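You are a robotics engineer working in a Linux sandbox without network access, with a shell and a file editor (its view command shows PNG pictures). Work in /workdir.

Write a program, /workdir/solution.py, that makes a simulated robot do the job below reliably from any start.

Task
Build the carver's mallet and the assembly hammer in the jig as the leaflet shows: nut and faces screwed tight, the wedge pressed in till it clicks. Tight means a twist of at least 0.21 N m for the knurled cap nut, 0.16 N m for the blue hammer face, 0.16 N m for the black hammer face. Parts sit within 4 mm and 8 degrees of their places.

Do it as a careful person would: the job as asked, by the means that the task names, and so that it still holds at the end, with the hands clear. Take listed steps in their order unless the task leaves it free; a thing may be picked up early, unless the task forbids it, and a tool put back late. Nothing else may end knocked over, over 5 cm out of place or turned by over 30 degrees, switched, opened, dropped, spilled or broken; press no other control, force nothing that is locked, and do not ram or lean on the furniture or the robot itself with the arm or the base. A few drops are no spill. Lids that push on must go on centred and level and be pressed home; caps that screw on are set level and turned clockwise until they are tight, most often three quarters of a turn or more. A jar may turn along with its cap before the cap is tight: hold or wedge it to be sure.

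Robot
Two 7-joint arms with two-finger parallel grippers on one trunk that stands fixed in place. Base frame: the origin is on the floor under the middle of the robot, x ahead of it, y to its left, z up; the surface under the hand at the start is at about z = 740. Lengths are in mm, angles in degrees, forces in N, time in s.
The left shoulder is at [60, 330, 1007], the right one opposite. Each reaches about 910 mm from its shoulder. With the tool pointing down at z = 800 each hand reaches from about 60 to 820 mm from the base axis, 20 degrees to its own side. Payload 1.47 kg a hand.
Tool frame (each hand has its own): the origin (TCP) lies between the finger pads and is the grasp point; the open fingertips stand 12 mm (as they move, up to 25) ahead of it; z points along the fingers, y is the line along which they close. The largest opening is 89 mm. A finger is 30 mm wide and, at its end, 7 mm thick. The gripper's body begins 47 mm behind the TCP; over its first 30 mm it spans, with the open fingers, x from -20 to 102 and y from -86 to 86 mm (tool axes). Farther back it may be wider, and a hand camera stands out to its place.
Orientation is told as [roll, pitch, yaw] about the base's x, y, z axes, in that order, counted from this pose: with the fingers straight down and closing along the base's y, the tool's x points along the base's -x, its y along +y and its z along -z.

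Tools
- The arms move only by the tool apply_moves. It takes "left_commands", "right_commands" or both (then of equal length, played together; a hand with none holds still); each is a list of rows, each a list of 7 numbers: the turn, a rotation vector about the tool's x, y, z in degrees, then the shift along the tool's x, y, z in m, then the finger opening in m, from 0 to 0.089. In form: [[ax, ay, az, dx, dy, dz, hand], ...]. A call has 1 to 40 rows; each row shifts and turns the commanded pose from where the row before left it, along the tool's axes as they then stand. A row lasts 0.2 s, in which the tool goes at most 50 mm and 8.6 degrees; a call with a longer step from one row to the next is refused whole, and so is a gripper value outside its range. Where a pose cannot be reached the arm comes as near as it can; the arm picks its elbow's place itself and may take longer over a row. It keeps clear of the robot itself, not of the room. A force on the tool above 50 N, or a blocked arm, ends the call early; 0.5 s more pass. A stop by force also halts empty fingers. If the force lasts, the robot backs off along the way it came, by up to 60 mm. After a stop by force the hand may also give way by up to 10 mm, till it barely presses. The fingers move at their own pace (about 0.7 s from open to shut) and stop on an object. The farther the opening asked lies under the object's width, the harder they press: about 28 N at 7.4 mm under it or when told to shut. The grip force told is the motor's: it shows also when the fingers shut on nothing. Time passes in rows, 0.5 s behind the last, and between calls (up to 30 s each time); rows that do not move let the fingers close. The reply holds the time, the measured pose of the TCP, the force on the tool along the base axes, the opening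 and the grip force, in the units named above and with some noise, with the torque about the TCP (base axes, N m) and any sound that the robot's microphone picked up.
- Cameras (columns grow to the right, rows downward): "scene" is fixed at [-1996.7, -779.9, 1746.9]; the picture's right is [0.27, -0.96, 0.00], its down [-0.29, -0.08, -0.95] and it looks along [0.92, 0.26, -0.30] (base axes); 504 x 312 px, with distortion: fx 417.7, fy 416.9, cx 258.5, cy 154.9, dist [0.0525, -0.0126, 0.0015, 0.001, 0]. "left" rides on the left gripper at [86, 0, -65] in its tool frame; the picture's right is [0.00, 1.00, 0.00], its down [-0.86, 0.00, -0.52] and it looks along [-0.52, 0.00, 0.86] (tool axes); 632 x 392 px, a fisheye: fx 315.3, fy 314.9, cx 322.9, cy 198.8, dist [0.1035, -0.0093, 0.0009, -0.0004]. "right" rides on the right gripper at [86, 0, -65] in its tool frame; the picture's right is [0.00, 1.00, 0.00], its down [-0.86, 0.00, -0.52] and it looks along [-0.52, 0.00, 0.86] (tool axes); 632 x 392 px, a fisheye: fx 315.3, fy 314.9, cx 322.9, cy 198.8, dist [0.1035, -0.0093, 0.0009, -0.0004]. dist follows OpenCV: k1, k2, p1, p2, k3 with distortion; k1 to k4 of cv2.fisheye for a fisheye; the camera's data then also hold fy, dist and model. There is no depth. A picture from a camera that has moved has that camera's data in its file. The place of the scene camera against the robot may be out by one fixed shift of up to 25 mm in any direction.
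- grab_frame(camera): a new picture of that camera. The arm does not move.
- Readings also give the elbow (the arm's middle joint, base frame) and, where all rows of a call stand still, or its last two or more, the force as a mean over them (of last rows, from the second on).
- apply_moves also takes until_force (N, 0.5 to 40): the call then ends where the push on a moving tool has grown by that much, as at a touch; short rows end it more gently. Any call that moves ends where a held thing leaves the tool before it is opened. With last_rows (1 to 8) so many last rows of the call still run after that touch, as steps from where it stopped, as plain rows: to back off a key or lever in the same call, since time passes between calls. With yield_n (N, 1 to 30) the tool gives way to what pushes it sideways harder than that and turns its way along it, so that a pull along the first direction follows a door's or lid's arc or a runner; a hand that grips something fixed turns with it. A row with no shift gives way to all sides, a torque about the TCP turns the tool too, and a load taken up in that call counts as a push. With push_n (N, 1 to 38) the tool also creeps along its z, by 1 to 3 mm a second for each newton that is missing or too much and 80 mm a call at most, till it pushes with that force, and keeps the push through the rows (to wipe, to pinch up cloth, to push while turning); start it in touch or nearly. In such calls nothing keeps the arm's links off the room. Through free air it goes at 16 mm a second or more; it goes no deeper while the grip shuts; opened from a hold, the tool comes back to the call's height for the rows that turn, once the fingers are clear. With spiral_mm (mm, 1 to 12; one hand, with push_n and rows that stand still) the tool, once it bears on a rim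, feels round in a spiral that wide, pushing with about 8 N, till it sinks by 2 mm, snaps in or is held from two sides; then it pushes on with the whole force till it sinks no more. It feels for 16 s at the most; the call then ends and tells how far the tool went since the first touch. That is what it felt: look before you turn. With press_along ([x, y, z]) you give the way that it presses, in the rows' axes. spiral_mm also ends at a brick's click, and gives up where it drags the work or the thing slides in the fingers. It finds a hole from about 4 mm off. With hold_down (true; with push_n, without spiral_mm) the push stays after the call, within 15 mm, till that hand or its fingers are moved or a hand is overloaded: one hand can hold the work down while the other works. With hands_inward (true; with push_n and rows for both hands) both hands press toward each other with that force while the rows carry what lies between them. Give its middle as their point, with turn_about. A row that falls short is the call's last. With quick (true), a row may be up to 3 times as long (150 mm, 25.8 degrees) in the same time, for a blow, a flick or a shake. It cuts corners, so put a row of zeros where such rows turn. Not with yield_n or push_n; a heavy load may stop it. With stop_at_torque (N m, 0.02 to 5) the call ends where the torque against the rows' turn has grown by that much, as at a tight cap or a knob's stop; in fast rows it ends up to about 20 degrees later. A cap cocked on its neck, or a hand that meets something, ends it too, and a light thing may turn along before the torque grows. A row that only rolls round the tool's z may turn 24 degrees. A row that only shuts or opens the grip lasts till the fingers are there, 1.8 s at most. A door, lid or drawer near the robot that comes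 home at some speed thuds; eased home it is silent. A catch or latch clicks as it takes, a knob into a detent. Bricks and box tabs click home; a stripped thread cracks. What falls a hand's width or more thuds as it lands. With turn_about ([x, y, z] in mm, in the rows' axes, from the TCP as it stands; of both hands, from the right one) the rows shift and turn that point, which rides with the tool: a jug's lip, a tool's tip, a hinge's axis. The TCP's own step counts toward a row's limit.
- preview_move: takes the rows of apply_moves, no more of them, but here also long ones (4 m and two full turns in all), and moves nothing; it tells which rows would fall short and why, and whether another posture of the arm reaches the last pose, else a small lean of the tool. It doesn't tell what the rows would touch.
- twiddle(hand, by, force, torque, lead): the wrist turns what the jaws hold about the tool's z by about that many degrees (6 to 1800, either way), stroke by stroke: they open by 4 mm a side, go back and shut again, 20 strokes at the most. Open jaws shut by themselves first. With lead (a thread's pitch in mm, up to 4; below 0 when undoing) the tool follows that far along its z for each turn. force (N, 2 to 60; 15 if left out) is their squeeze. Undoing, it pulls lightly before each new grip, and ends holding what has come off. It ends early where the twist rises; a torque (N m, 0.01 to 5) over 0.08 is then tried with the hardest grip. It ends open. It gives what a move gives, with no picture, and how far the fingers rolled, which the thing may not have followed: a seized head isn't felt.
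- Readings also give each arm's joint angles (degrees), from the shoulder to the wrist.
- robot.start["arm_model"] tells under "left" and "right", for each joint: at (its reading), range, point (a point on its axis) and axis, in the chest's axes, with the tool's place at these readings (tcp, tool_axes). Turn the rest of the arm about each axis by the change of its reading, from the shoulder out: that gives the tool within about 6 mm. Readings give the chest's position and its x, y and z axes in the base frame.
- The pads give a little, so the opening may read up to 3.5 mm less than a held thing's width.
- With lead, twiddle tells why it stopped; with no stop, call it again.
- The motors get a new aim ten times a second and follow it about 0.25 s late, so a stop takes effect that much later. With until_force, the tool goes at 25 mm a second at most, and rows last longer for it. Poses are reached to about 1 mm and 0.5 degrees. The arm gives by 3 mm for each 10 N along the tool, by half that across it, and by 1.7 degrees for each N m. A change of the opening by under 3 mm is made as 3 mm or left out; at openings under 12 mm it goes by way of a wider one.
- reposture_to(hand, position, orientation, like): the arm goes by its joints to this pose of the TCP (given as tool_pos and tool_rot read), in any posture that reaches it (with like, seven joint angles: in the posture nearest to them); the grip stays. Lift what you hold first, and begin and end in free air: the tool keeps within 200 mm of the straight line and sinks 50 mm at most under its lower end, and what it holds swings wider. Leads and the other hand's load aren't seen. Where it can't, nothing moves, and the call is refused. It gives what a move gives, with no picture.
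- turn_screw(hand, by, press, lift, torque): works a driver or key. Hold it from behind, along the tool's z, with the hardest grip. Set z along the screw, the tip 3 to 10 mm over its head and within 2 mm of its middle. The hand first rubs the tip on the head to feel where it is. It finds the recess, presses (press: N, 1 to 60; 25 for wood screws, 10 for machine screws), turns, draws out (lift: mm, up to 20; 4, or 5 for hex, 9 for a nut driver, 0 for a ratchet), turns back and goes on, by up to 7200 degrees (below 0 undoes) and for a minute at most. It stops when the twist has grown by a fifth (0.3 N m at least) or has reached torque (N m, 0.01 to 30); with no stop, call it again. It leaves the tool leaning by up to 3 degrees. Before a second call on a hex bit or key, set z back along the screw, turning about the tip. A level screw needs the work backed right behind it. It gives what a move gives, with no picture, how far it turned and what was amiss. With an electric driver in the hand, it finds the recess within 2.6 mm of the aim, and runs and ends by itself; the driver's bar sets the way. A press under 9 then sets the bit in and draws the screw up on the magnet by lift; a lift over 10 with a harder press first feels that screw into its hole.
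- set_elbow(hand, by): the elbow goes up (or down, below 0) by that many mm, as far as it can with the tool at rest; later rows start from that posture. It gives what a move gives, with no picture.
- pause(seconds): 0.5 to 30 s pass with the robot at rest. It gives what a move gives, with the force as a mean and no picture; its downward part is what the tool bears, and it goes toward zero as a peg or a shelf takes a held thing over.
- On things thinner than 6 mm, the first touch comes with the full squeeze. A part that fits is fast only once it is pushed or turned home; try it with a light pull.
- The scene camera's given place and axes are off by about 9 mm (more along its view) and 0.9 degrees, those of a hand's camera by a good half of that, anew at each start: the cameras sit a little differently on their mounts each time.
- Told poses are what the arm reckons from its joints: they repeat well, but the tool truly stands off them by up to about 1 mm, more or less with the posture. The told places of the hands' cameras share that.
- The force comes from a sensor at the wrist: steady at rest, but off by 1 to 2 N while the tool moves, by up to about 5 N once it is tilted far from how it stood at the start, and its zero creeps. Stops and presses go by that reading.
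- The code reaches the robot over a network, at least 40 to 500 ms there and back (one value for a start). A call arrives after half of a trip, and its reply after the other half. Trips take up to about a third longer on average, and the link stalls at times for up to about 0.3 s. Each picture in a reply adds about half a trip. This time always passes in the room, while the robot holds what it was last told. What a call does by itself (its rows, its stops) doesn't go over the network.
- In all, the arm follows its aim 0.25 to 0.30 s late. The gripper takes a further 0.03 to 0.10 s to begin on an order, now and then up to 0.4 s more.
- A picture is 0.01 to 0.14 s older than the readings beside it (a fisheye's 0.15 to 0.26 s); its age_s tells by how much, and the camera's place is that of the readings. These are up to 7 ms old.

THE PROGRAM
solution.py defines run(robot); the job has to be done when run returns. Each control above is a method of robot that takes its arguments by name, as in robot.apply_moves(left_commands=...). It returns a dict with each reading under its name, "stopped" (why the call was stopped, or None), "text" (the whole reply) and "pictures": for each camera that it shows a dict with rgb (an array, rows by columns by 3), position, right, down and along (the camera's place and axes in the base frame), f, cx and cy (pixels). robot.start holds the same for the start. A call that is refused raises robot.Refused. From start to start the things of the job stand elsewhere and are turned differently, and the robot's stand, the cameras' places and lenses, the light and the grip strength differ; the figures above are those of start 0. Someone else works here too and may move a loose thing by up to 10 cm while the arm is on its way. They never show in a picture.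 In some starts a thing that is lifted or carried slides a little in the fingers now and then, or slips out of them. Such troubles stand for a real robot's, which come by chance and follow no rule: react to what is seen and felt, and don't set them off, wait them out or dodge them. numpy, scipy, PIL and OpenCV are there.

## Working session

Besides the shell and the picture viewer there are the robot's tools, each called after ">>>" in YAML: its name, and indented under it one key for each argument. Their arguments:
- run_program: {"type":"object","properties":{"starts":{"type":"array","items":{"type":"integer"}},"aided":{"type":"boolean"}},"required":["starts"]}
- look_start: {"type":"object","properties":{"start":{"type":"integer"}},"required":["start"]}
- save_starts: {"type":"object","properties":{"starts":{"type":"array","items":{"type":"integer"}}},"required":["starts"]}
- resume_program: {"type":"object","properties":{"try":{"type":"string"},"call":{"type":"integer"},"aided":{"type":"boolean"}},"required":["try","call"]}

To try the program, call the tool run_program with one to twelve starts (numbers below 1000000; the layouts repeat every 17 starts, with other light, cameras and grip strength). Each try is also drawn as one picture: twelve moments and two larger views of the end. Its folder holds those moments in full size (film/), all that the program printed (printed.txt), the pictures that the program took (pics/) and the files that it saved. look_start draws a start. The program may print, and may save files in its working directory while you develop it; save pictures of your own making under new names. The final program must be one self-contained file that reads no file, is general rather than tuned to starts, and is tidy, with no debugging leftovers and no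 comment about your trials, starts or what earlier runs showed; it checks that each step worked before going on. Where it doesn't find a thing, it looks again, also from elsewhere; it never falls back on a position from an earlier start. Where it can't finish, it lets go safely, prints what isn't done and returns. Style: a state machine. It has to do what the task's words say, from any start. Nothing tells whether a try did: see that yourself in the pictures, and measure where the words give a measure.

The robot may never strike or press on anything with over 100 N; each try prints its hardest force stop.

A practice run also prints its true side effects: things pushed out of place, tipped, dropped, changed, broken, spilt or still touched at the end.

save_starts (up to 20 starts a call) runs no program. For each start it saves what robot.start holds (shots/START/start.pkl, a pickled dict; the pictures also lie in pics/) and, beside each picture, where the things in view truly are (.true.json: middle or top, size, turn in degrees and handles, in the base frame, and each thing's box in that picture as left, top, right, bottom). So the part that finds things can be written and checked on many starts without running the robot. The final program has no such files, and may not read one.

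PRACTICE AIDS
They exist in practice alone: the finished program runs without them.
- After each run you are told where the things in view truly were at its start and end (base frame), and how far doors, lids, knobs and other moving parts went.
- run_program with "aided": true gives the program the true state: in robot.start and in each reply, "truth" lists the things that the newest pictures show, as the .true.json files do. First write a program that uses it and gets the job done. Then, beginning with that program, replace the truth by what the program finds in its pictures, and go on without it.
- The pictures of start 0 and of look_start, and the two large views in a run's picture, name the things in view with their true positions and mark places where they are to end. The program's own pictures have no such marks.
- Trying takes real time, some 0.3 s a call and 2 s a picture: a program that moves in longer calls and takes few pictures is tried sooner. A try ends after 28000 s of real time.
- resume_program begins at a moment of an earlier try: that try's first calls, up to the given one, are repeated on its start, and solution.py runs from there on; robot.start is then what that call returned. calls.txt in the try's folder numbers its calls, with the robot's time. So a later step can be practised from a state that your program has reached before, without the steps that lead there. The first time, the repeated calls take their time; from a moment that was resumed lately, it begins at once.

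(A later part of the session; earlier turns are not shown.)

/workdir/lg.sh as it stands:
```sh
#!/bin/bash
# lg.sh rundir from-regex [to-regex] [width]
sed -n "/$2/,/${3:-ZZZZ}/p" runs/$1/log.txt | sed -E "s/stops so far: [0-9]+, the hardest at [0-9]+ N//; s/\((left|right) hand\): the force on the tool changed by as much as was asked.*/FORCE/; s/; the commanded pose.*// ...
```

```bash
cd /workdir; cat src/50_arm.py
```

```text
# -------------------------------------------------------------------- arms

class Setback(Exception):
    """A step did not work out; the job looks at what there is and goes on from there."""


class Link:
    """The robot, its newest readings and what it has heard."""

    def __init__(self, robot):
        self.robot, self.reply, self.sounds = robot, robot.start, []

    def call(self, control, **arguments):
        try:
            self.reply = getattr(self.robot, control)(**arguments)
        except self.robot.Refused as refusal:
            raise Setback(f"{control} was refused: {refusal}") from None
        self.sounds += re.findall(r"heard:(.*)", self.reply["text"])
        return self.reply


class Arm:
    """One arm with its gripper and camera. Its poses are freed of the arm's own small offset."""

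    WIDE_OPEN = 88.0
    STRAY = 15.0

    def __init__(self, link, hand):
        self.link, self.hand = link, hand
        self.side = 1 if hand == "left" else -1
        self.chain = Chain(link.reply, hand)
        self.camera = Camera(link.reply["pictures"][hand], read_pose(link.reply, hand))
        self.home = self.chain.easiest(shift(330, 520 * self.side, 1100) @ aimed(35 * self.side, 0))[0]
        self.shoulder_ball = np.array([(*self.chain.shoulder, 125)])
        self.offset = np.zeros(3)
        self.asked = self.WIDE_OPEN
        self.other = None
        self.way_out = None
        self.idle_force = np.zeros(3)
        self.load = None
        self.load_pose = None

    def reading(self, name):
        return np.array(self.link.reply[f"{self.hand}_{name}"], float)

    @property
    def pose(self):
        return moved(read_pose(self.link.reply, self.hand), -self.offset)

    @property
    def posture(self):
        return self.reading("joint angles")

    @property
    def opening(self):
        return float(self.reading("opening"))

    def look(self, opening=None):
        """A view once the arm has settled, with the fingers opened so far."""
        if opening in (None, self.asked):
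            self.link.call("pause", seconds=0.5)
        else:
            self.grip(opening)
        picture = self.link.robot.grab_frame(camera=self.hand)["pictures"][self.hand]
        return View(self.camera, picture["rgb"], self.pose, self.opening)

    # ---- straight moves

    def play(self, steps, **options):
        """Sends steps of the tool as rows; returns why they ended early, or None."""
        rows = [[*rotvec(step).tolist(), *(place(step) / 1000).tolist(), self.asked / 1000] for step in steps]
        reply = self.link.call("apply_moves", **{self.hand + "_commands": rows[:40]}, **options)
        too_far = re.search(r"out of reach.*?row (\d+)", reply["text"])
        if too_far and not reply["stopped"]:
            back = [-value for value in rows[int(too_far[1]) - 1][:6]] + [self.asked / 1000]
            self.link.call("apply_moves", **{self.hand + "_commands": [back]})
            return "out of reach"
        return reply["stopped"] or (self.play(steps[40:], **options) if steps[40:] else None)

    def glide(self, *goals, speed=120.0, **options):
        """Goes straight through the poses."""
        poses = [self.pose]
        for goal in goals:
            start = poses[-1]
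            way = inverse(start) @ goal
            count = int(max(length(place(way)) / (0.2 * speed), length(rotvec(way)) / 7)) + 1
            poses += [blend(start, goal, (k + 1) / count) for k in range(count)]
        return self.play([inverse(a) @ b for a, b in itertools.pairwise(poses)], **options)

    def grip(self, opening):
        self.asked = float(np.clip(opening, 0, self.WIDE_OPEN))
        self.play([np.eye(4)])

    def go_in(self, way_out):
        """Notes that the hand leaves free air here, what it feels here, and in which direction it gets back."""
        self.way_out = way_out, place(self.pose)
        self.idle_force = self.reading("contact_force")

    def pushing(self, force):
        """The options of a move that pushes the load along its axis with this force."""
        idle = dot(self.idle_force, (self.pose @ self.load_pose)[:3, 2])
        return {"push_n": max(float(idle) + force, 1), "press_along": (-self.load_pose[:3, 2]).tolist()}

    def back_out(self, **options):
        """Gets back to free air; returns why it could not, or None."""
        if self.way_out:
            direction, free = self.way_out
            goal = moved(self.pose, direction * max(dot(free - place(self.pose), direction), 0))
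            if stopped := self.glide(goal, speed=80, **options):
                return stopped
        self.way_out = None
        return None

    # ---- planning

    def arm_balls(self, postures):
        tools, elbows, wrists = self.chain.forward(postures)
        flanges = tools[:, :3, 3] - 215 * tools[:, :3, 2]
        return np.hstack([link_balls(flanges, wrists, 50, 3), link_balls(wrists, elbows, 66, 8),
                          link_balls(elbows, 0 * elbows + self.chain.shoulder, 70, 4)])

    def balls(self, postures):
        hand = hand_balls(self.opening)
        if self.load:
            hand = np.r_[hand, shape_balls(self.load.shape, self.load_pose)]
        return np.hstack([carry_balls(self.chain.forward(postures)[0], hand), self.arm_balls(postures)])

    def sweep(self, postures, opening):
        """One cloud of balls for the empty hand and its arm in all these postures."""
        hand = carry_balls(self.chain.forward(postures)[0], hand_balls(opening))
        return np.hstack([hand, self.arm_balls(postures)]).reshape(-1, 4)

    @cached_property
    def parked(self):
        return np.r_[self.sweep(self.home, self.WIDE_OPEN), self.shoulder_ball]

    def route(self, poses, opening, room):
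        """The cost and the postures of straight moves through the poses, or None if they are blocked."""
        hand = carry_balls(poses, hand_balls(opening))
        gaps = room.gaps(hand)
        gap = min(np.min(gaps), np.min(gaps[0]) - room.slack)
        if gap < 1.0 or np.min(room.heights(hand)) < 0:
            return None
        for last in self.chain.easiest(poses[-1]):
            postures = [last]
            for pose in poses[-2::-1]:
                postures.insert(0, self.chain.follow(postures[0], pose))
                if postures[0] is None:
                    break
            else:
                postures = np.array(postures)
                if (np.min(room.clearance(self.arm_balls(postures))) > 10
                        and apart(self.sweep(postures, opening), self.other.parked) > 10):
                    return np.max(self.chain.strain(postures)) + 2 * np.exp(-gap / 5), postures
        return None

    def clearances(self, postures, room):
        """How far the arm and its load are from the room, and from the other arm, in each posture."""
        balls, theirs = self.balls(postures), np.r_[self.other.balls(self.other.posture)[0], self.other.shoulder_ball]
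        return np.c_[room.clearance(balls), [apart(mine, theirs) for mine in balls]]

    def hop_is_clear(self, ends, margins, roomy, room):
        """Whether the straight way between two postures keeps the margins at its ends, and more between them."""
        postures = np.linspace(*ends, int(length(ends[1] - ends[0]) / 3) + 2)
        track = self.chain.forward(postures)[0][:, None, :3, 3]
        needed = np.minimum(margins[0] + 0.2 * length(track - track[0]), margins[1] + 0.2 * length(track - track[-1]))
        return np.all(self.clearances(postures, room) > np.minimum(needed, roomy))

    def likely_stops(self, ends, count):
        """Postures back from and over both ends of a way, and so many more between them, the wider the more."""
        stops, poses, random = [self.home], self.chain.forward(ends)[0], np.random.default_rng(0)
        for posture, pose in zip(ends, poses):
            for back, rise in ((60, 0), (140, 0), (0, 80), (60, 160), (60, 260)):
                stops.append(self.chain.follow(posture, moved(pose @ shift(z=-back), rise * Z)))
        low, high = np.sort(poses[:, :3, 3], axis=0) + count * np.array([(-1, -1, 0), (1, 1, 1.5)])
        for posture in np.linspace(*ends, count) + random.normal(0, count / 6, (count, 7)):
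            pose = self.chain.forward(posture)[0][0]
            stops.append(self.chain.follow(posture, moved(pose, random.uniform(low, high) - place(pose))))
        return np.array([stop for stop in stops if stop is not None])

    def hop_costs(self, nodes, room):
        """About the time of each hop between two postures; with a load, weighed by the risk on the way."""
        times = 30 + np.max(abs(nodes[:, None] - nodes), axis=-1)
        if self.load:
            tools = self.chain.forward(np.linspace(nodes[:, None], nodes, 7).reshape(-1, 7))[0]
            times *= room.risks(tools[:, :3, 3]).reshape(-1, *times.shape).mean(axis=0)
        return times

    def way_to(self, goal, room):
        """Postures that lead to the goal by clear hops."""
        ends = np.array([self.posture, goal])
        margins = np.maximum(self.clearances(ends, room) - 3, [[-np.inf], [-3]])
        for count, roomy in ((50, 22), (90, 22), (100, 15), (180, 10)):
            nodes = self.likely_stops(ends, count)
            nodes = np.r_[ends, nodes[np.all(self.clearances(nodes, room) > roomy, axis=1)]]
            needed, costs = np.r_[margins, np.full((len(nodes) - 2, 2), roomy)], self.hop_costs(nodes, room)
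            while (after := shortest_path(costs, indices=1, return_predecessors=True)[1])[0] >= 0:
                way, hop = [], [0, after[0]]
                while self.hop_is_clear(nodes[hop], needed[hop], roomy, room):
                    way.append(nodes[hop[1]])
                    if hop[1] == 1:
                        return way
                    hop = [hop[1], after[hop[1]]]
                costs[hop, hop[::-1]] = np.inf
        raise Setback(f"the {self.hand} arm finds no clear way")

    # ---- moves through free air

    def reposture(self, posture):
        """Goes to a posture by the joints. The way is the robot's own choice, so it has to be short."""
        if unlike(self.posture, posture) > 3 * self.STRAY:
            return "wrong posture"
        pose = moved(self.chain.forward(posture)[0][0], self.offset) @ POINTING_DOWN
        angles = Rotation.from_matrix(pose[:3, :3]).as_euler("xyz", degrees=True)
        reply = self.link.call("reposture_to", hand=self.hand, position=place(pose).tolist(),
                               orientation=angles.tolist(), like=posture.tolist())
        return reply["stopped"] or (unlike(self.posture, posture) > 2 * self.STRAY and "wrong posture")

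    def trace(self, track):
        """Goes through postures: by rows as far as these keep near them, else by a short change of posture."""
        posture, goals = self.posture, []
        for planned, pose in zip(track, self.chain.forward(track)[0]):
            posture = self.chain.follow(posture, pose)
            if posture is None or unlike(posture, planned) > self.STRAY:
                break
            goals.append(pose)
        rest = track[max(len(goals), 1):]
        stopped = self.glide(*goals, speed=220) if goals else self.reposture(track[0])
        return stopped or (len(rest) and self.trace(rest))

    def travel(self, goal, room, retries=2):
        if unlike(self.posture, goal) < self.STRAY and np.allclose(self.chain.forward(goal)[0], self.pose, atol=3):
            return
        track = []
        for start, end in itertools.pairwise([self.posture, *self.way_to(goal, room)]):
            steps = [inverse(a) @ b for a, b in itertools.pairwise(self.chain.forward(np.linspace(start, end, 11))[0])]
            count = max(max(length(place(step)) / 4, length(rotvec(step)) / 0.68) for step in steps)
            track += list(np.linspace(start, end, int(max(count, np.max(abs(end - start)) / 9)) + 2)[1:])
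        stopped = self.trace(np.array(track)) or (unlike(self.posture, goal) > 8 and self.reposture(goal))
        note("travel", len(track), "off", np.round(self.posture - goal), stopped or "")
        if stopped == "wrong posture" and retries:
            self.travel(goal, room, retries - 1)
        elif stopped:
            raise Setback(f"the {self.hand} arm was stopped on its way: {stopped}")

    def facing(self, point, distance, yaw, tilt):
        """The pose of the tool in which its camera looks at a point."""
        pose = aimed(yaw, tilt)
        return moved(pose, point - carry(pose @ self.camera.mount, distance * Z))
```

```bash
cd /workdir; cat > t27.py <<'E'
import glob,re,sys
for d in sorted(sum([glob.glob(f'runs/{r}_start*') for r in sys.argv[1:]],[])):
    try: L=open(d+'/log.txt').read().splitlines()
    except: continue
    cur=None;out=[]
    for l in L:
        m=re.match(r'== insert (.*?) (left|right) tilt (\d+)',l)
        if m:
            cur=[m[1],m[2],m[3],[],None,''] if ('face' in m[1] or 'nut' in m[1]) else None
            if cur: out.append(cur)
        elif cur and 'left to go' in l: cur[3].append(tuple(round(float(v),1) for v in re.findall(r'-?\d+\.?\d*',l)))
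        elif cur and 'caught at' in l: cur[4]=tuple(round(float(v),1) for v in re.findall(r'-?\d+\.?\d*',l)[:3])
        elif cur and 'SETBACK' in l and not cur[5]: cur[5]=l.split('SETBACK')[1][-25:]
        elif l.startswith('== choose'): cur=None
    for c in out: print(c[0][:5],c[1][0],c[2],d[5:],len(c[3]),c[3][-3:],'->',c[4],c[5])
E
python3 t27.py 027 031 | sort -s -k1,2 | sed 's/, / /g'; grep -n "Seat(" src/*.py | cut -c1-200
```

```text
black l 0 027_start77 1 [(0.2 0.4 2.3)] -> (-0.2 1.2 -3.1) 
black l 0 027_start78 1 [(0.7 0.9 2.0)] -> (0.2 1.9 -3.6) 
black l 0 027_start79 1 [(0.9 -0.2 4.5)] -> (-0.5 1.1 -1.4) 
black l 0 027_start80 1 [(1.0 1.5 1.2)] -> (-0.5 1.6 -3.8) 
black l 0 027_start81 1 [(-0.7 0.9 2.3)] -> (-1.6 1.3 -3.0) 
black l 0 027_start82 1 [(0.1 1.5 3.3)] -> (-0.1 2.4 -4.7) 
black l 0 027_start83 1 [(0.8 0.1 2.8)] -> (0.1 1.2 -2.2) 
black l 0 027_start85 1 [(1.0 1.0 2.0)] -> (-0.1 1.8 -4.6) 
black l 0 027_start86 1 [(0.8 0.8 3.6)] -> (0.7 1.3 -4.2) 
black l 0 027_start87 1 [(0.7 1.9 2.2)] -> (-0.3 2.0 -3.1) 
black l 0 027_start88 1 [(-1.1 0.9 3.2)] -> (-2.1 1.0 -3.4) 
black l 0 031_start122 1 [(-1.1 0.9 1.4)] -> (-2.1 0.9 -2.7) 
black l 0 031_start123 1 [(0.8 1.1 2.8)] -> (-0.0 0.7 -1.5) 
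black l 0 031_start124 1 [(-0.1 1.6 0.9)] -> (0.0 2.1 -3.8) 
black l 0 031_start125 1 [(-0.8 1.4 4.3)] -> (-1.5 1.0 -2.3) 
black l 0 031_start126 1 [(0.3 0.6 3.6)] -> (-1.3 0.4 -1.0) 
black l 0 031_start127 1 [(0.2 0.9 4.8)] -> (-0.1 1.3 -2.3) 
black l 0 031_start128 2 [(-0.3 0.5 8.5) (-0.2 1.6 4.7)] -> (0.5 4.3 -0.0) black face has not caught
black l 0 031_start128 1 [(-0.7 1.4 4.1)] -> (-1.2 3.2 0.2) black face has not caught
black l 0 031_start128 1 [(-0.3 0.9 7.5)] -> (0.3 2.7 3.3) black face has not caught
black l 0 031_start128 1 [(0.1 1.3 5.8)] -> (1.1 2.9 1.6) black face has not caught
black l 0 031_start128 1 [(0.2 1.1 5.4)] -> (0.5 2.7 1.4) black face has not caught
black l 0 031_start128 1 [(-0.1 1.8 5.8)] -> (0.7 3.1 2.0) black face has not caught
black l 0 031_start129 1 [(0.4 0.8 4.0)] -> (0.2 1.3 -2.6) 
black l 0 031_start130 1 [(0.6 2.1 6.7)] -> (0.7 2.9 -0.8) 
black l 0 031_start131 1 [(1.0 0.8 4.2)] -> (-0.3 1.1 -1.7) 
black l 0 031_start132 1 [(-1.2 0.8 2.3)] -> (-2.2 0.7 -1.8) 
black l 0 031_start133 1 [(0.6 0.9 2.6)] -> (0.3 1.9 -3.2) 
black r 25 031_start128 1 [(-0.3 -0.4 0.1)] -> (-1.1 -0.9 -3.9) 
blue  r 0 027_start77 1 [(1.3 -0.2 2.3)] -> (2.4 -0.8 -3.7) 
blue  r 0 027_start78 1 [(1.6 -0.7 3.7)] -> (1.5 -1.5 -3.3) 
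blue  r 0 027_start79 1 [(1.7 0.2 1.6)] -> (2.3 -0.0 -4.3) 
blue  r 0 027_start80 1 [(1.5 -0.2 1.9)] -> (3.1 -0.9 -5.5) 
blue  r 0 027_start81 1 [(1.6 -0.4 3.0)] -> (2.2 -1.0 -3.4) 
blue  r 0 027_start82 1 [(-0.3 -0.9 3.6)] -> (0.8 -1.6 -2.4) 
blue  r 0 027_start83 1 [(1.1 -0.7 3.8)] -> (2.6 -1.3 -2.3) 
blue  r 0 027_start85 1 [(1.8 -0.7 1.7)] -> (2.7 -1.9 -5.4) 
blue  r 0 027_start86 1 [(0.9 0.0 2.5)] -> (2.1 -0.5 -2.9) 
blue  r 0 027_start87 1 [(1.5 -0.7 3.3)] -> (1.7 -0.8 -3.7) 
blue  r 0 027_start88 1 [(1.3 -0.4 -0.6)] -> (3.3 -1.1 -6.9)  blue face has not caught
blue  r 0 031_start122 1 [(2.0 -0.8 1.4)] -> (1.9 -0.7 -3.5) 
blue  r 0 031_start123 1 [(2.9 -0.4 1.0)] -> (2.5 -0.8 -4.2) 
blue  r 0 031_start124 1 [(1.1 -0.6 2.6)] -> (1.5 -1.4 -2.2) 
blue  r 0 031_start125 1 [(1.4 -0.6 2.9)] -> (1.5 -1.1 -2.4) 
blue  r 0 031_start126 1 [(1.4 -0.8 3.1)] -> (2.0 -0.9 -2.0) 
blue  r 0 031_start127 1 [(2.1 0.0 2.1)] -> (2.1 -0.5 -3.4) 
blue  r 0 031_start128 1 [(2.1 -0.4 2.4)] -> (2.6 -0.9 -2.4) 
blue  r 0 031_start129 1 [(2.5 -0.9 1.4)] -> (2.1 -0.8 -3.5) 
blue  r 0 031_start130 1 [(2.1 -0.3 1.9)] -> (2.5 -0.4 -2.6) 
blue  r 0 031_start131 1 [(2.1 -0.3 2.0)] -> (1.5 -0.3 -3.3) 
blue  r 0 031_start132 1 [(2.2 -0.2 0.8)] -> (2.0 -0.6 -4.0) 
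blue  r 0 031_start133 1 [(0.7 -1.1 2.4)] -> (1.1 -1.8 -2.3) 
cap n l 0 027_start77 1 [(-0.3 -1.3 8.6)] -> (-0.6 -1.2 5.1) 
cap n l 0 027_start78 4 [(-0.4 -1.0 12.4) (-1.1 0.8 12.7) (-0.2 -2.6 8.6)] -> (-0.7 -2.3 4.7) 
cap n l 0 027_start79 1 [(-0.0 -0.7 8.8)] -> (-0.6 -0.6 5.4) 
cap n l 25 027_start80 1 [(-0.4 -0.3 9.1)] -> (-0.8 -0.5 6.1) 
cap n l 0 027_start81 1 [(-0.3 -0.8 8.8)] -> (-0.8 -0.7 5.5) 
cap n l 0 027_start82 1 [(0.2 -0.6 8.3)] -> (-0.2 -0.5 4.7) 
cap n l 0 027_start83 1 [(-0.6 -0.3 8.6)] -> (-1.1 -0.1 5.4) 
cap n l 25 027_start84 12 [(2.3 0.2 19.8) (-2.6 0.0 20.0) (1.6 -2.7 20.2)] -> None he cap nut does not go in
cap n l 25 027_start85 1 [(-0.4 -0.4 8.8)] -> (-0.6 -0.6 5.8) 
cap n r 0 027_start86 1 [(-0.1 -0.1 8.8)] -> (-1.1 -0.6 5.2) 
cap n l 25 027_start87 1 [(-0.3 -0.6 8.8)] -> (-1.0 -1.3 6.0) 
cap n l 25 027_start88 1 [(1.0 -0.3 9.5)] -> (0.6 -0.4 6.4) 
cap n l 25 031_start122 2 [(1.2 -0.7 12.4) (1.2 -0.8 8.1)] -> (1.6 -1.3 5.3) 
cap n l 0 031_start123 1 [(-0.7 -0.9 8.9)] -> (-0.8 -0.1 6.2) 
cap n l 25 031_start124 12 [(2.1 -0.8 11.8) (-1.8 0.7 11.8) (0.8 -1.6 11.7)] -> None he cap nut does not go in
cap n l 25 031_start124 1 [(0.4 -1.1 8.4)] -> (-0.7 -1.2 5.3) 
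cap n l 25 031_start125 5 [(-0.6 0.2 10.3) (0.0 -2.2 10.0) (0.9 -0.0 9.8)] -> (1.8 0.2 7.1) 
cap n l 0 031_start126 2 [(-0.8 -0.3 12.8) (-0.3 -1.0 10.0)] -> (-1.0 -1.0 5.9) 
cap n l 25 031_start127 1 [(-0.1 -0.7 9.0)] -> (-0.8 -0.6 6.2) 
cap n l 0 031_start128 1 [(-0.4 -0.9 8.8)] -> (-0.5 -0.3 6.0) 
cap n l 0 031_start129 1 [(-0.3 -0.6 8.9)] -> (-0.7 -0.1 5.5) 
cap n l 0 031_start130 1 [(0.7 -0.9 8.9)] -> (0.4 -0.8 5.8) 
cap n l 25 031_start131 1 [(-0.2 -0.9 8.9)] -> (-0.2 -0.5 6.1) 
cap n l 25 031_start132 12 [(2.3 0.1 11.5) (-2.4 0.6 11.3) (0.3 -2.3 11.3)] -> None he cap nut does not go in
cap n l 0 031_start132 1 [(-0.9 -0.9 8.1)] -> (-0.7 -0.3 4.9) 
cap n l 25 031_start133 7 [(1.6 -0.2 10.2) (-1.6 -1.0 10.1) (1.9 -2.2 9.9)] -> (0.6 -2.7 6.9) 
src/60_things.py:165:                   Seat(jig, shift(*MALLET_SOCKET, PLATE_TOP), SOCKET_TOP - PLATE_TOP), handle_grips(27, 94),
src/60_things.py:169:                   Seat(jig, shift(*HAMMER_SOCKET, PLATE_TOP), SOCKET_TOP - PLATE_TOP),
src/60_things.py:178:        parts.append(Thing(name, shape, tint, ROUND, UPRIGHT, height, Seat(mallet, shift(z=level), MALLET_END - level),
src/60_things.py:183:                Seat(mallet, shift(z=level), MALLET_END - level, turns=6, twist=0.21),
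src/60_things.py:187:                   Seat(hammer, shift(z=HAMMER_SHOULDER), HAMMER_END - HAMMER_SHOULDER),
src/60_things.py:192:                 Seat(hammer, shift(z=HAMMER_SHOULDER + 12), HAMMER_END - HAMMER_SHOULDER - 12),
src/60_things.py:201:                  Seat(hammer, shift(z=HAMMER_END - BLADE), BLADE, clicks=True),
src/60_things.py:207:        seat = Seat(head, shift(0, end * HEAD_END, HEAD_AXIS) @ turn(X, -90 * end), STUD_END - HEAD_END,
```

```bash
cd /workdir; cat src/15_parts.py
```

```text
# ------------------------------------------------------------------- parts
# A part's z is its axis in the assembly and starts at the side that goes on first.
# Oval parts are wide along y. The jig's x points away from the robot.

PLATE_TOP, SOCKET_TOP = 10.3, 52.3
MALLET_SOCKET, HAMMER_SOCKET = (50.0, 70.3), (-45.8, -70.2)
MALLET_SHOULDER, SPINDLE_END, MALLET_END = 118.0, 222.0, 235.0
HAMMER_SHOULDER, HAMMER_END = 180.5, 237.0
HEAD_AXIS, HEAD_END, STUD_END = 22.0, 45.0, 54.0
BLADE = 19.0


def jig_shape():
    shape = Shape(3.0)
    shape.add_box((-100.3, -115.3, 0), (100.3, 115.3, PLATE_TOP), 0.3)
    shape.edges = shape.edges[shape.edges[:, 2] > PLATE_TOP - 0.01]
    for x, y in itertools.product((-91.7, 91.7), (-106.6, 106.6)):
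        shape.add_rim((x, y, PLATE_TOP + 0.3), 4.2, 4.2, 1, 0)
    card = PLATE_TOP + 0.8
    for x in (-80.5, -20.0):
        shape.add_line((x, 101.4, card), (x, -29.2, card))
    for y in (101.4, 60.5, 42.6, 32.2, 14.4, 4.2, -29.2):
        shape.add_line((-73, y, card), (-27, y, card))
    for (x, y), a, b, power in ((MALLET_SOCKET, 16.7, 16.7, 2), (HAMMER_SOCKET, 12.3, 16.8, 2.9)):
        shape.add_turned([(PLATE_TOP, 31.6), (SOCKET_TOP, 31.6)], shift(x, y))
        shape.add_loft([(PLATE_TOP, a, b), (SOCKET_TOP + 5, a, b)], power, shift(x, y), hollow=True)
        shape.add_rim((x, y, SOCKET_TOP), 31.6, 31.6, 1, 1)
        shape.add_rim((x, y, SOCKET_TOP), a, b, 1, 0, power)
    return shape


def mallet_handle_shape():
    shape = Shape(2.5)
    shape.add_turned([(0, 13.5), (3, 15.9), (40, 16.1), (60, 15.6), (85, 13.5), (102, 13.3), (115, 15.9),
                      (MALLET_SHOULDER, 15.9)])
    shape.add_turned([(MALLET_SHOULDER, 9), (217.6, 9), (SPINDLE_END, 4.5)])
    shape.add_turned([(SPINDLE_END, 3.3), (MALLET_END, 3.3)])
    shape.add_rim(0 * Z, 15.9, 15.9, -1, 1, rounding=4.0)
    shape.add_rim(MALLET_SHOULDER * Z, 15.9, 15.9, 1, 1)
    shape.add_rim(217.6 * Z, 9, 9, 1, 1)
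    shape.add_rim(MALLET_END * Z, 3.3, 3.3, 1, 1)
    return shape


def hammer_handle_shape():
    shape = Shape(2.5)
    shape.add_loft([(0, 11.7, 16.1), (45, 11.7, 16.1), (90, 10.2, 14.5), (130, 9.3, 12), (155, 9.3, 12.2),
                    (175, 11.7, 15.6), (HAMMER_SHOULDER, 11.7, 15.6)], 2.8)
    shape.add_loft([(HAMMER_SHOULDER, 8.6, 11.9), (HAMMER_END, 8.6, 11.9)], 2.8)
    shape.add_rim(0 * Z, 11.7, 16.1, -1, 1, 2.8, 3.4)
    shape.add_rim(HAMMER_SHOULDER * Z, 11.7, 15.6, 1, 1, 2.8)
    shape.add_rim(HAMMER_END * Z, 8.6, 11.9, 1, 1, 2.8, 2.5)
    return shape


def ring_shape(height, top, bottom, bore, power=2):
    shape = Shape(1.8)
    shape.add_loft([(0, *bottom), (height, *top)], power)
    shape.add_loft([(-5, *bore), (height + 5, *bore)], power, hollow=True)
    for z, facing, outer in ((0, -1, bottom), (height, 1, top)):
        shape.add_rim(z * Z, *outer, facing, 1, power)
        shape.add_rim(z * Z, *bore, facing, -1, power)
    return shape


def nut_shape():
    shape = Shape(1.5)
    shape.add_turned([(0, 15.6), (13.4, 15.6), (16.2, 12), (18.4, 8), (19.8, 1)])
    shape.add_rim(0 * Z, 15.6, 15.6, -1, 1)
    shape.add_rim(0 * Z, 5, 5, -1, 0, count=48)
    shape.add_rim(13.4 * Z, 15.6, 15.6, 1, 0)
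    return shape


def face_shape():
    shape = Shape()
    shape.add_turned([(0, 22.8), (21.5, 22.8), (24, 20.5)])
    shape.add_rim(0 * Z, 22.8, 22.8, -1, 1, rounding=0.6)
    shape.add_rim(0 * Z, 5, 5, -1, 0, count=48)
    shape.add_rim(24 * Z, 22.8, 22.8, 1, 1, rounding=4.0)
    return shape


def wedge_shape():
    shape = Shape(1.2)
    shape.add_box((-6.9, -15.9, BLADE), (6.9, 15.9, 33), 1.4)
    shape.add_box((-0.5, -9.6, 0), (0.5, 9.6, BLADE + 4))
    return shape


def head_shape():
    shape = Shape()
    barrel = [(-HEAD_END, 22.8), (-22, 25), (0, 25.3), (22, 25), (HEAD_END, 22.8)]
    for end in (-1, 1):
        shape.add_rim(end * HEAD_END * Z, 22.8, 22.8, end, 1, rounding=3.0)
        shape.add_rim(end * STUD_END * Z, 3.1, 3.1, end, 1)
        shape.add_rim(end * 32.9 * Z, 23.8, 23.8, 0, 1)
        shape.add_rim(end * 40.2 * Z, 23.2, 23.2, 0, 1)
    lying = shift(z=HEAD_AXIS) @ turn(X, 90)
    shape.edges[:, :12] = (shape.edges[:, :12].reshape(-1, 4, 3) @ lying[:3, :3].T).reshape(-1, 12)
    shape.edges[:, 2] = np.clip(shape.edges[:, 2] + HEAD_AXIS, 0, 2 * HEAD_AXIS)
    shape.add_turned(barrel, lying)
    shape.add_turned([(-STUD_END, 3.1), (STUD_END, 3.1)], lying)
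    shape.hollows.append(lambda points: abs(points[..., 2] - HEAD_AXIS) - HEAD_AXIS)
    skin = shape.skins[0][0]
    skin[..., 2] = np.clip(skin[..., 2], 0, 2 * HEAD_AXIS)
    for z, facing in ((0, -1), (2 * HEAD_AXIS, 1)):
        shape.add_rim(z * Z, 9.0, 12.4, facing, 0, 2.9)
    return shape


def block_shape():
    shape = Shape(3.0)
    shape.add_box((-25, -30, 0), (25, 30, 25), 0.5)
    for x in (-3, 3):
        shape.add_line((x, -30, 25), (x, 30, 25))
    return shape


def leaflet_shape():
    """A board that leans back over its prop, from the middle of its lower edge."""
    shape = Shape(8.0)
    leaning = shift(z=4.5) @ turn(Y, 30)
    shape.add_box((0, -212, 0), (60, 212, 3), edges=False)
    shape.bulk.append((leaning @ shift(50, 0, 152), np.array([50, 214, 154]), 0.0))
    for start, end in (((0, -212, 0), (0, 212, 0)), ((0, -212, 0), (0, -212, 280)), ((0, 212, 0), (0, 212, 280))):
        shape.add_line(carry(leaning, start), carry(leaning, end))
    return shape


def rest_shape():
    """The wooden rest under a handle, from the table under the handle's butt, along x."""
    shape = Shape()
    shape.add_box((10, -27, 0), (205, 27, 10), edges=False)
    for start, end in ((18, 36), (173, 200)):
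        shape.add_box((start, -26, 0), (end, 26, 28), edges=False)
    return shape
```

```bash
cd /workdir; for s in 124 132; do echo "=== $s"; ./lg.sh 031_start$s "== approach cap nut" "== screw cap" 200 | grep -E "left to go|caught|SETBACK|in hand|SLID|located|seen|^== (insert|take|put_down)" | cut -c1-130; done; cat x_jam.py | head -50
```

```text
=== 124
 # seen [-0.46 -0.55 0. ] 0.708
== take cap nut left tilt 25 after call 417 cpu 72
 # in hand [-1.54 0.14 1.19] [0.4 2.35 0.18] 0.79
== insert cap nut left tilt 25 after call 438 cpu 73
 # left to go [ 0.83 -1.05 11.87]
 # left to go [ 0.68 -2.06 11.57]
 # left to go [-0.81 0.39 15.47]
 # left to go [ 0.63 -2.2 11.87]
 # left to go [ 2.23 1.02 15.47]
 # left to go [-1.79 -0.7 15.57]
 # left to go [ 2.18 -1.77 11.77]
 # left to go [ 0.1 0.69 15.87]
 # left to go [ 0.36 -1.64 12.07]
 # left to go [ 2.11 -0.76 11.77]
 # left to go [-1.79 0.68 11.77]
 # left to go [ 0.81 -1.58 11.67]
 # SETBACK the cap nut does not go in
 # in hand [-1.98 0.42 1.35] [-0.04 1.35 -0.01] 0.875
== put_down cap nut left tilt 25 after call 473 cpu 73
 # located cap nut 0.759 [368.68 227.22 751.4 ] tilt 0.0 2
 # located cap nut 0.717 [368.2 227.73 750.61] tilt 2.861 5
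 # seen [-0.24 -0.15 0. ] 0.622
== take cap nut left tilt 25 after call 540 cpu 97
 # in hand [ 0.27 0.33 -1.1 ] [ 0.38 -0.64 0.17] 0.713
== insert cap nut left tilt 25 after call 554 cpu 98
 # left to go [ 0.42 -1.14 8.36]
=== 132
 # seen [-0.26 -1.07 0. ] 0.846
== take cap nut left tilt 0 after call 344 cpu 56
 # SETBACK the cap nut is not in the fingers
 # located cap nut 0.686 [429.19 23.88 750.93] tilt 0.0 2
 # located cap nut 0.724 [428.76 23.48 749.96] tilt 1.422 5
 # seen [-1.3 -0.03 0. ] 0.581
== take cap nut left tilt 25 after call 391 cpu 76
 # in hand [ 2.04 0.33 -2.18] [-0.08 3.2 -0.04] 0.738
 # SLID
== insert cap nut left tilt 25 after call 407 cpu 76
 # left to go [-0. -0.88 10.21]
 # left to go [-0.02 -1.37 10.3 ]
 # left to go [-0.99 0.11 10.21]
 # left to go [ 0.11 -2.25 13.01]
 # left to go [ 1.05 0.02 12.6 ]
 # left to go [-1.66 -0.7 12.61]
 # left to go [ 1.63 -1.42 12.22]
 # left to go [-0.29 1.48 12.01]
 # left to go [-1.42 -2.01 11.81]
 # left to go [ 2.26 0.11 11.51]
 # left to go [-2.4 0.57 11.3 ]
 # left to go [ 0.31 -2.32 11.31]
 # SETBACK the cap nut does not go in
 # in hand [-2.16 -0.11 3.74] [-0.02 1.22 -0.01] 0.805
 # SLID
== put_down cap nut left tilt 25 after call 443 cpu 77
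 # located cap nut 0.68 [428.27 22.07 753.27] tilt 9.865 2
 # located cap nut 0.742 [428.5 22.98 749.97] tilt 0.868 5
 # seen [-0.04 -0.59 0. ] 0.791
== take cap nut left tilt 0 after call 486 cpu 97
 # in hand [ 1.32 0.27 -2.03] [ 0.32 2.3 -0.01] 0.759
== insert cap nut left tilt 0 after call 500 cpu 98
 # left to go [-0.95 -0.87 8.07]

old_choose = Job.choose
def x_choose(self):
    b = self.bench
    b.done += [p for p in b.to_do if p.name not in ('hammer handle', 'collar', 'hammer head')]
    return old_choose(self) if self.tries < 3 else None
old_insert = Job.insert
def x_insert(self):
    arm, part, bring = self.errand.arm, self.errand.part, self.errand.bring
    if part.name != 'hammer head': return old_insert(self)
    spy = self.link.robot; R = np.random.default_rng(int(np.sum(spy.start['pictures']['left']['rgb'][::7, ::7])))
    def truth(tag):
        CALLS[0] += 1; T = {t['name']: t for t in spy.robot.grab_frame(camera=arm.hand)['truth']}
        note('TRUTH', tag, *[(n[-6:], T[n]['centre'], T[n]['tilt'], T[n].get('yaw')) for n in ('oval hammer handle', 'banded hammer head') if n in T])
        return T.get('oval hammer handle', {'centre': [0, 0, 870]})['centre'][2] - 870
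    arm.go_in(Z); t0 = self.link.reply['time']
    while self.link.reply['time'] < t0 + 300:
        off = R.normal(0, (0.8, 0.8, 0, 1.0, 1.0, 2.5)); top = bring.pose @ shift(z=part.seat.travel) @ nudge(off)
        tool = lambda rise: moved(top, (rise - part.seat.travel) * Z) @ inverse(arm.load_pose)
        down = lambda f, **k: (arm.glide(moved(arm.pose, (-6 - self.depth()[2]) * Z), speed=25, until_force=f, **k), self.depth()[2])[1]
        arm.glide(tool(part.seat.travel + 8)); rise = down(8, yield_n=2); note('TRIAL', off, rise)
        if not self.holds_part(): note('LOST'); return None
        if 4 < rise < part.seat.travel - 2:
            truth('jam'); arm.glide(moved(arm.pose, 4 * Z)); truth('lift4'); rise = down(8, yield_n=2); note('REMEDY again', rise)
            for way in R.permutation(['hard', 'wiggle', 'open', 'rock']):
                if rise < 4: break
                if way == 'hard': rise = down(16, yield_n=2); note('REMEDY 16', rise); rise = rise if rise < 4 else down(30, yield_n=2)
                if way == 'wiggle': arm.play([turn(Z, a) for a in (2, 2, -2, -2, -2, -2, 2, 2)], push_n=8); rise = down(8, yield_n=2)
                if way == 'rock': arm.play([turn(ax, a) for ax in (X, Y) for a in (2, -2, -2, 2)], push_n=8); rise = down(8, yield_n=2)
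                if way == 'open':
                    arm.grip(bring.opening); truth('open'); arm.grip(40); arm.glide(arm.pose); note('width', arm.opening)
                    if arm.opening < 49: arm.grip(bring.opening); arm.glide(bring.pose @ inverse(arm.load_pose)); arm.grip(40)
                    rise = down(8, yield_n=2)
                note('REMEDY', way, rise)
        arm.glide(moved(arm.pose, 20 * Z), speed=80); pull = arm.idle_force[2] - arm.reading('contact_force')[2]
        if pull > 0.6 and truth('pull %.1f' % pull) > 8:
            down(8, yield_n=2); arm.grip(bring.opening); arm.glide(bring.pose @ inverse(arm.load_pose)); arm.grip(40)
            arm.glide(moved(arm.pose, 20 * Z), speed=80)
            if truth('second pull') > 8: note('STUCK'); return None
        arm.glide(moved(arm.pose, (part.seat.travel + 8 - self.depth()[2]) * Z), speed=80)
    return None
Job.insert, Job.choose = x_insert, x_choose
Bench.stays_in_reach = lambda self, part: True
Job.unclicked = None
```

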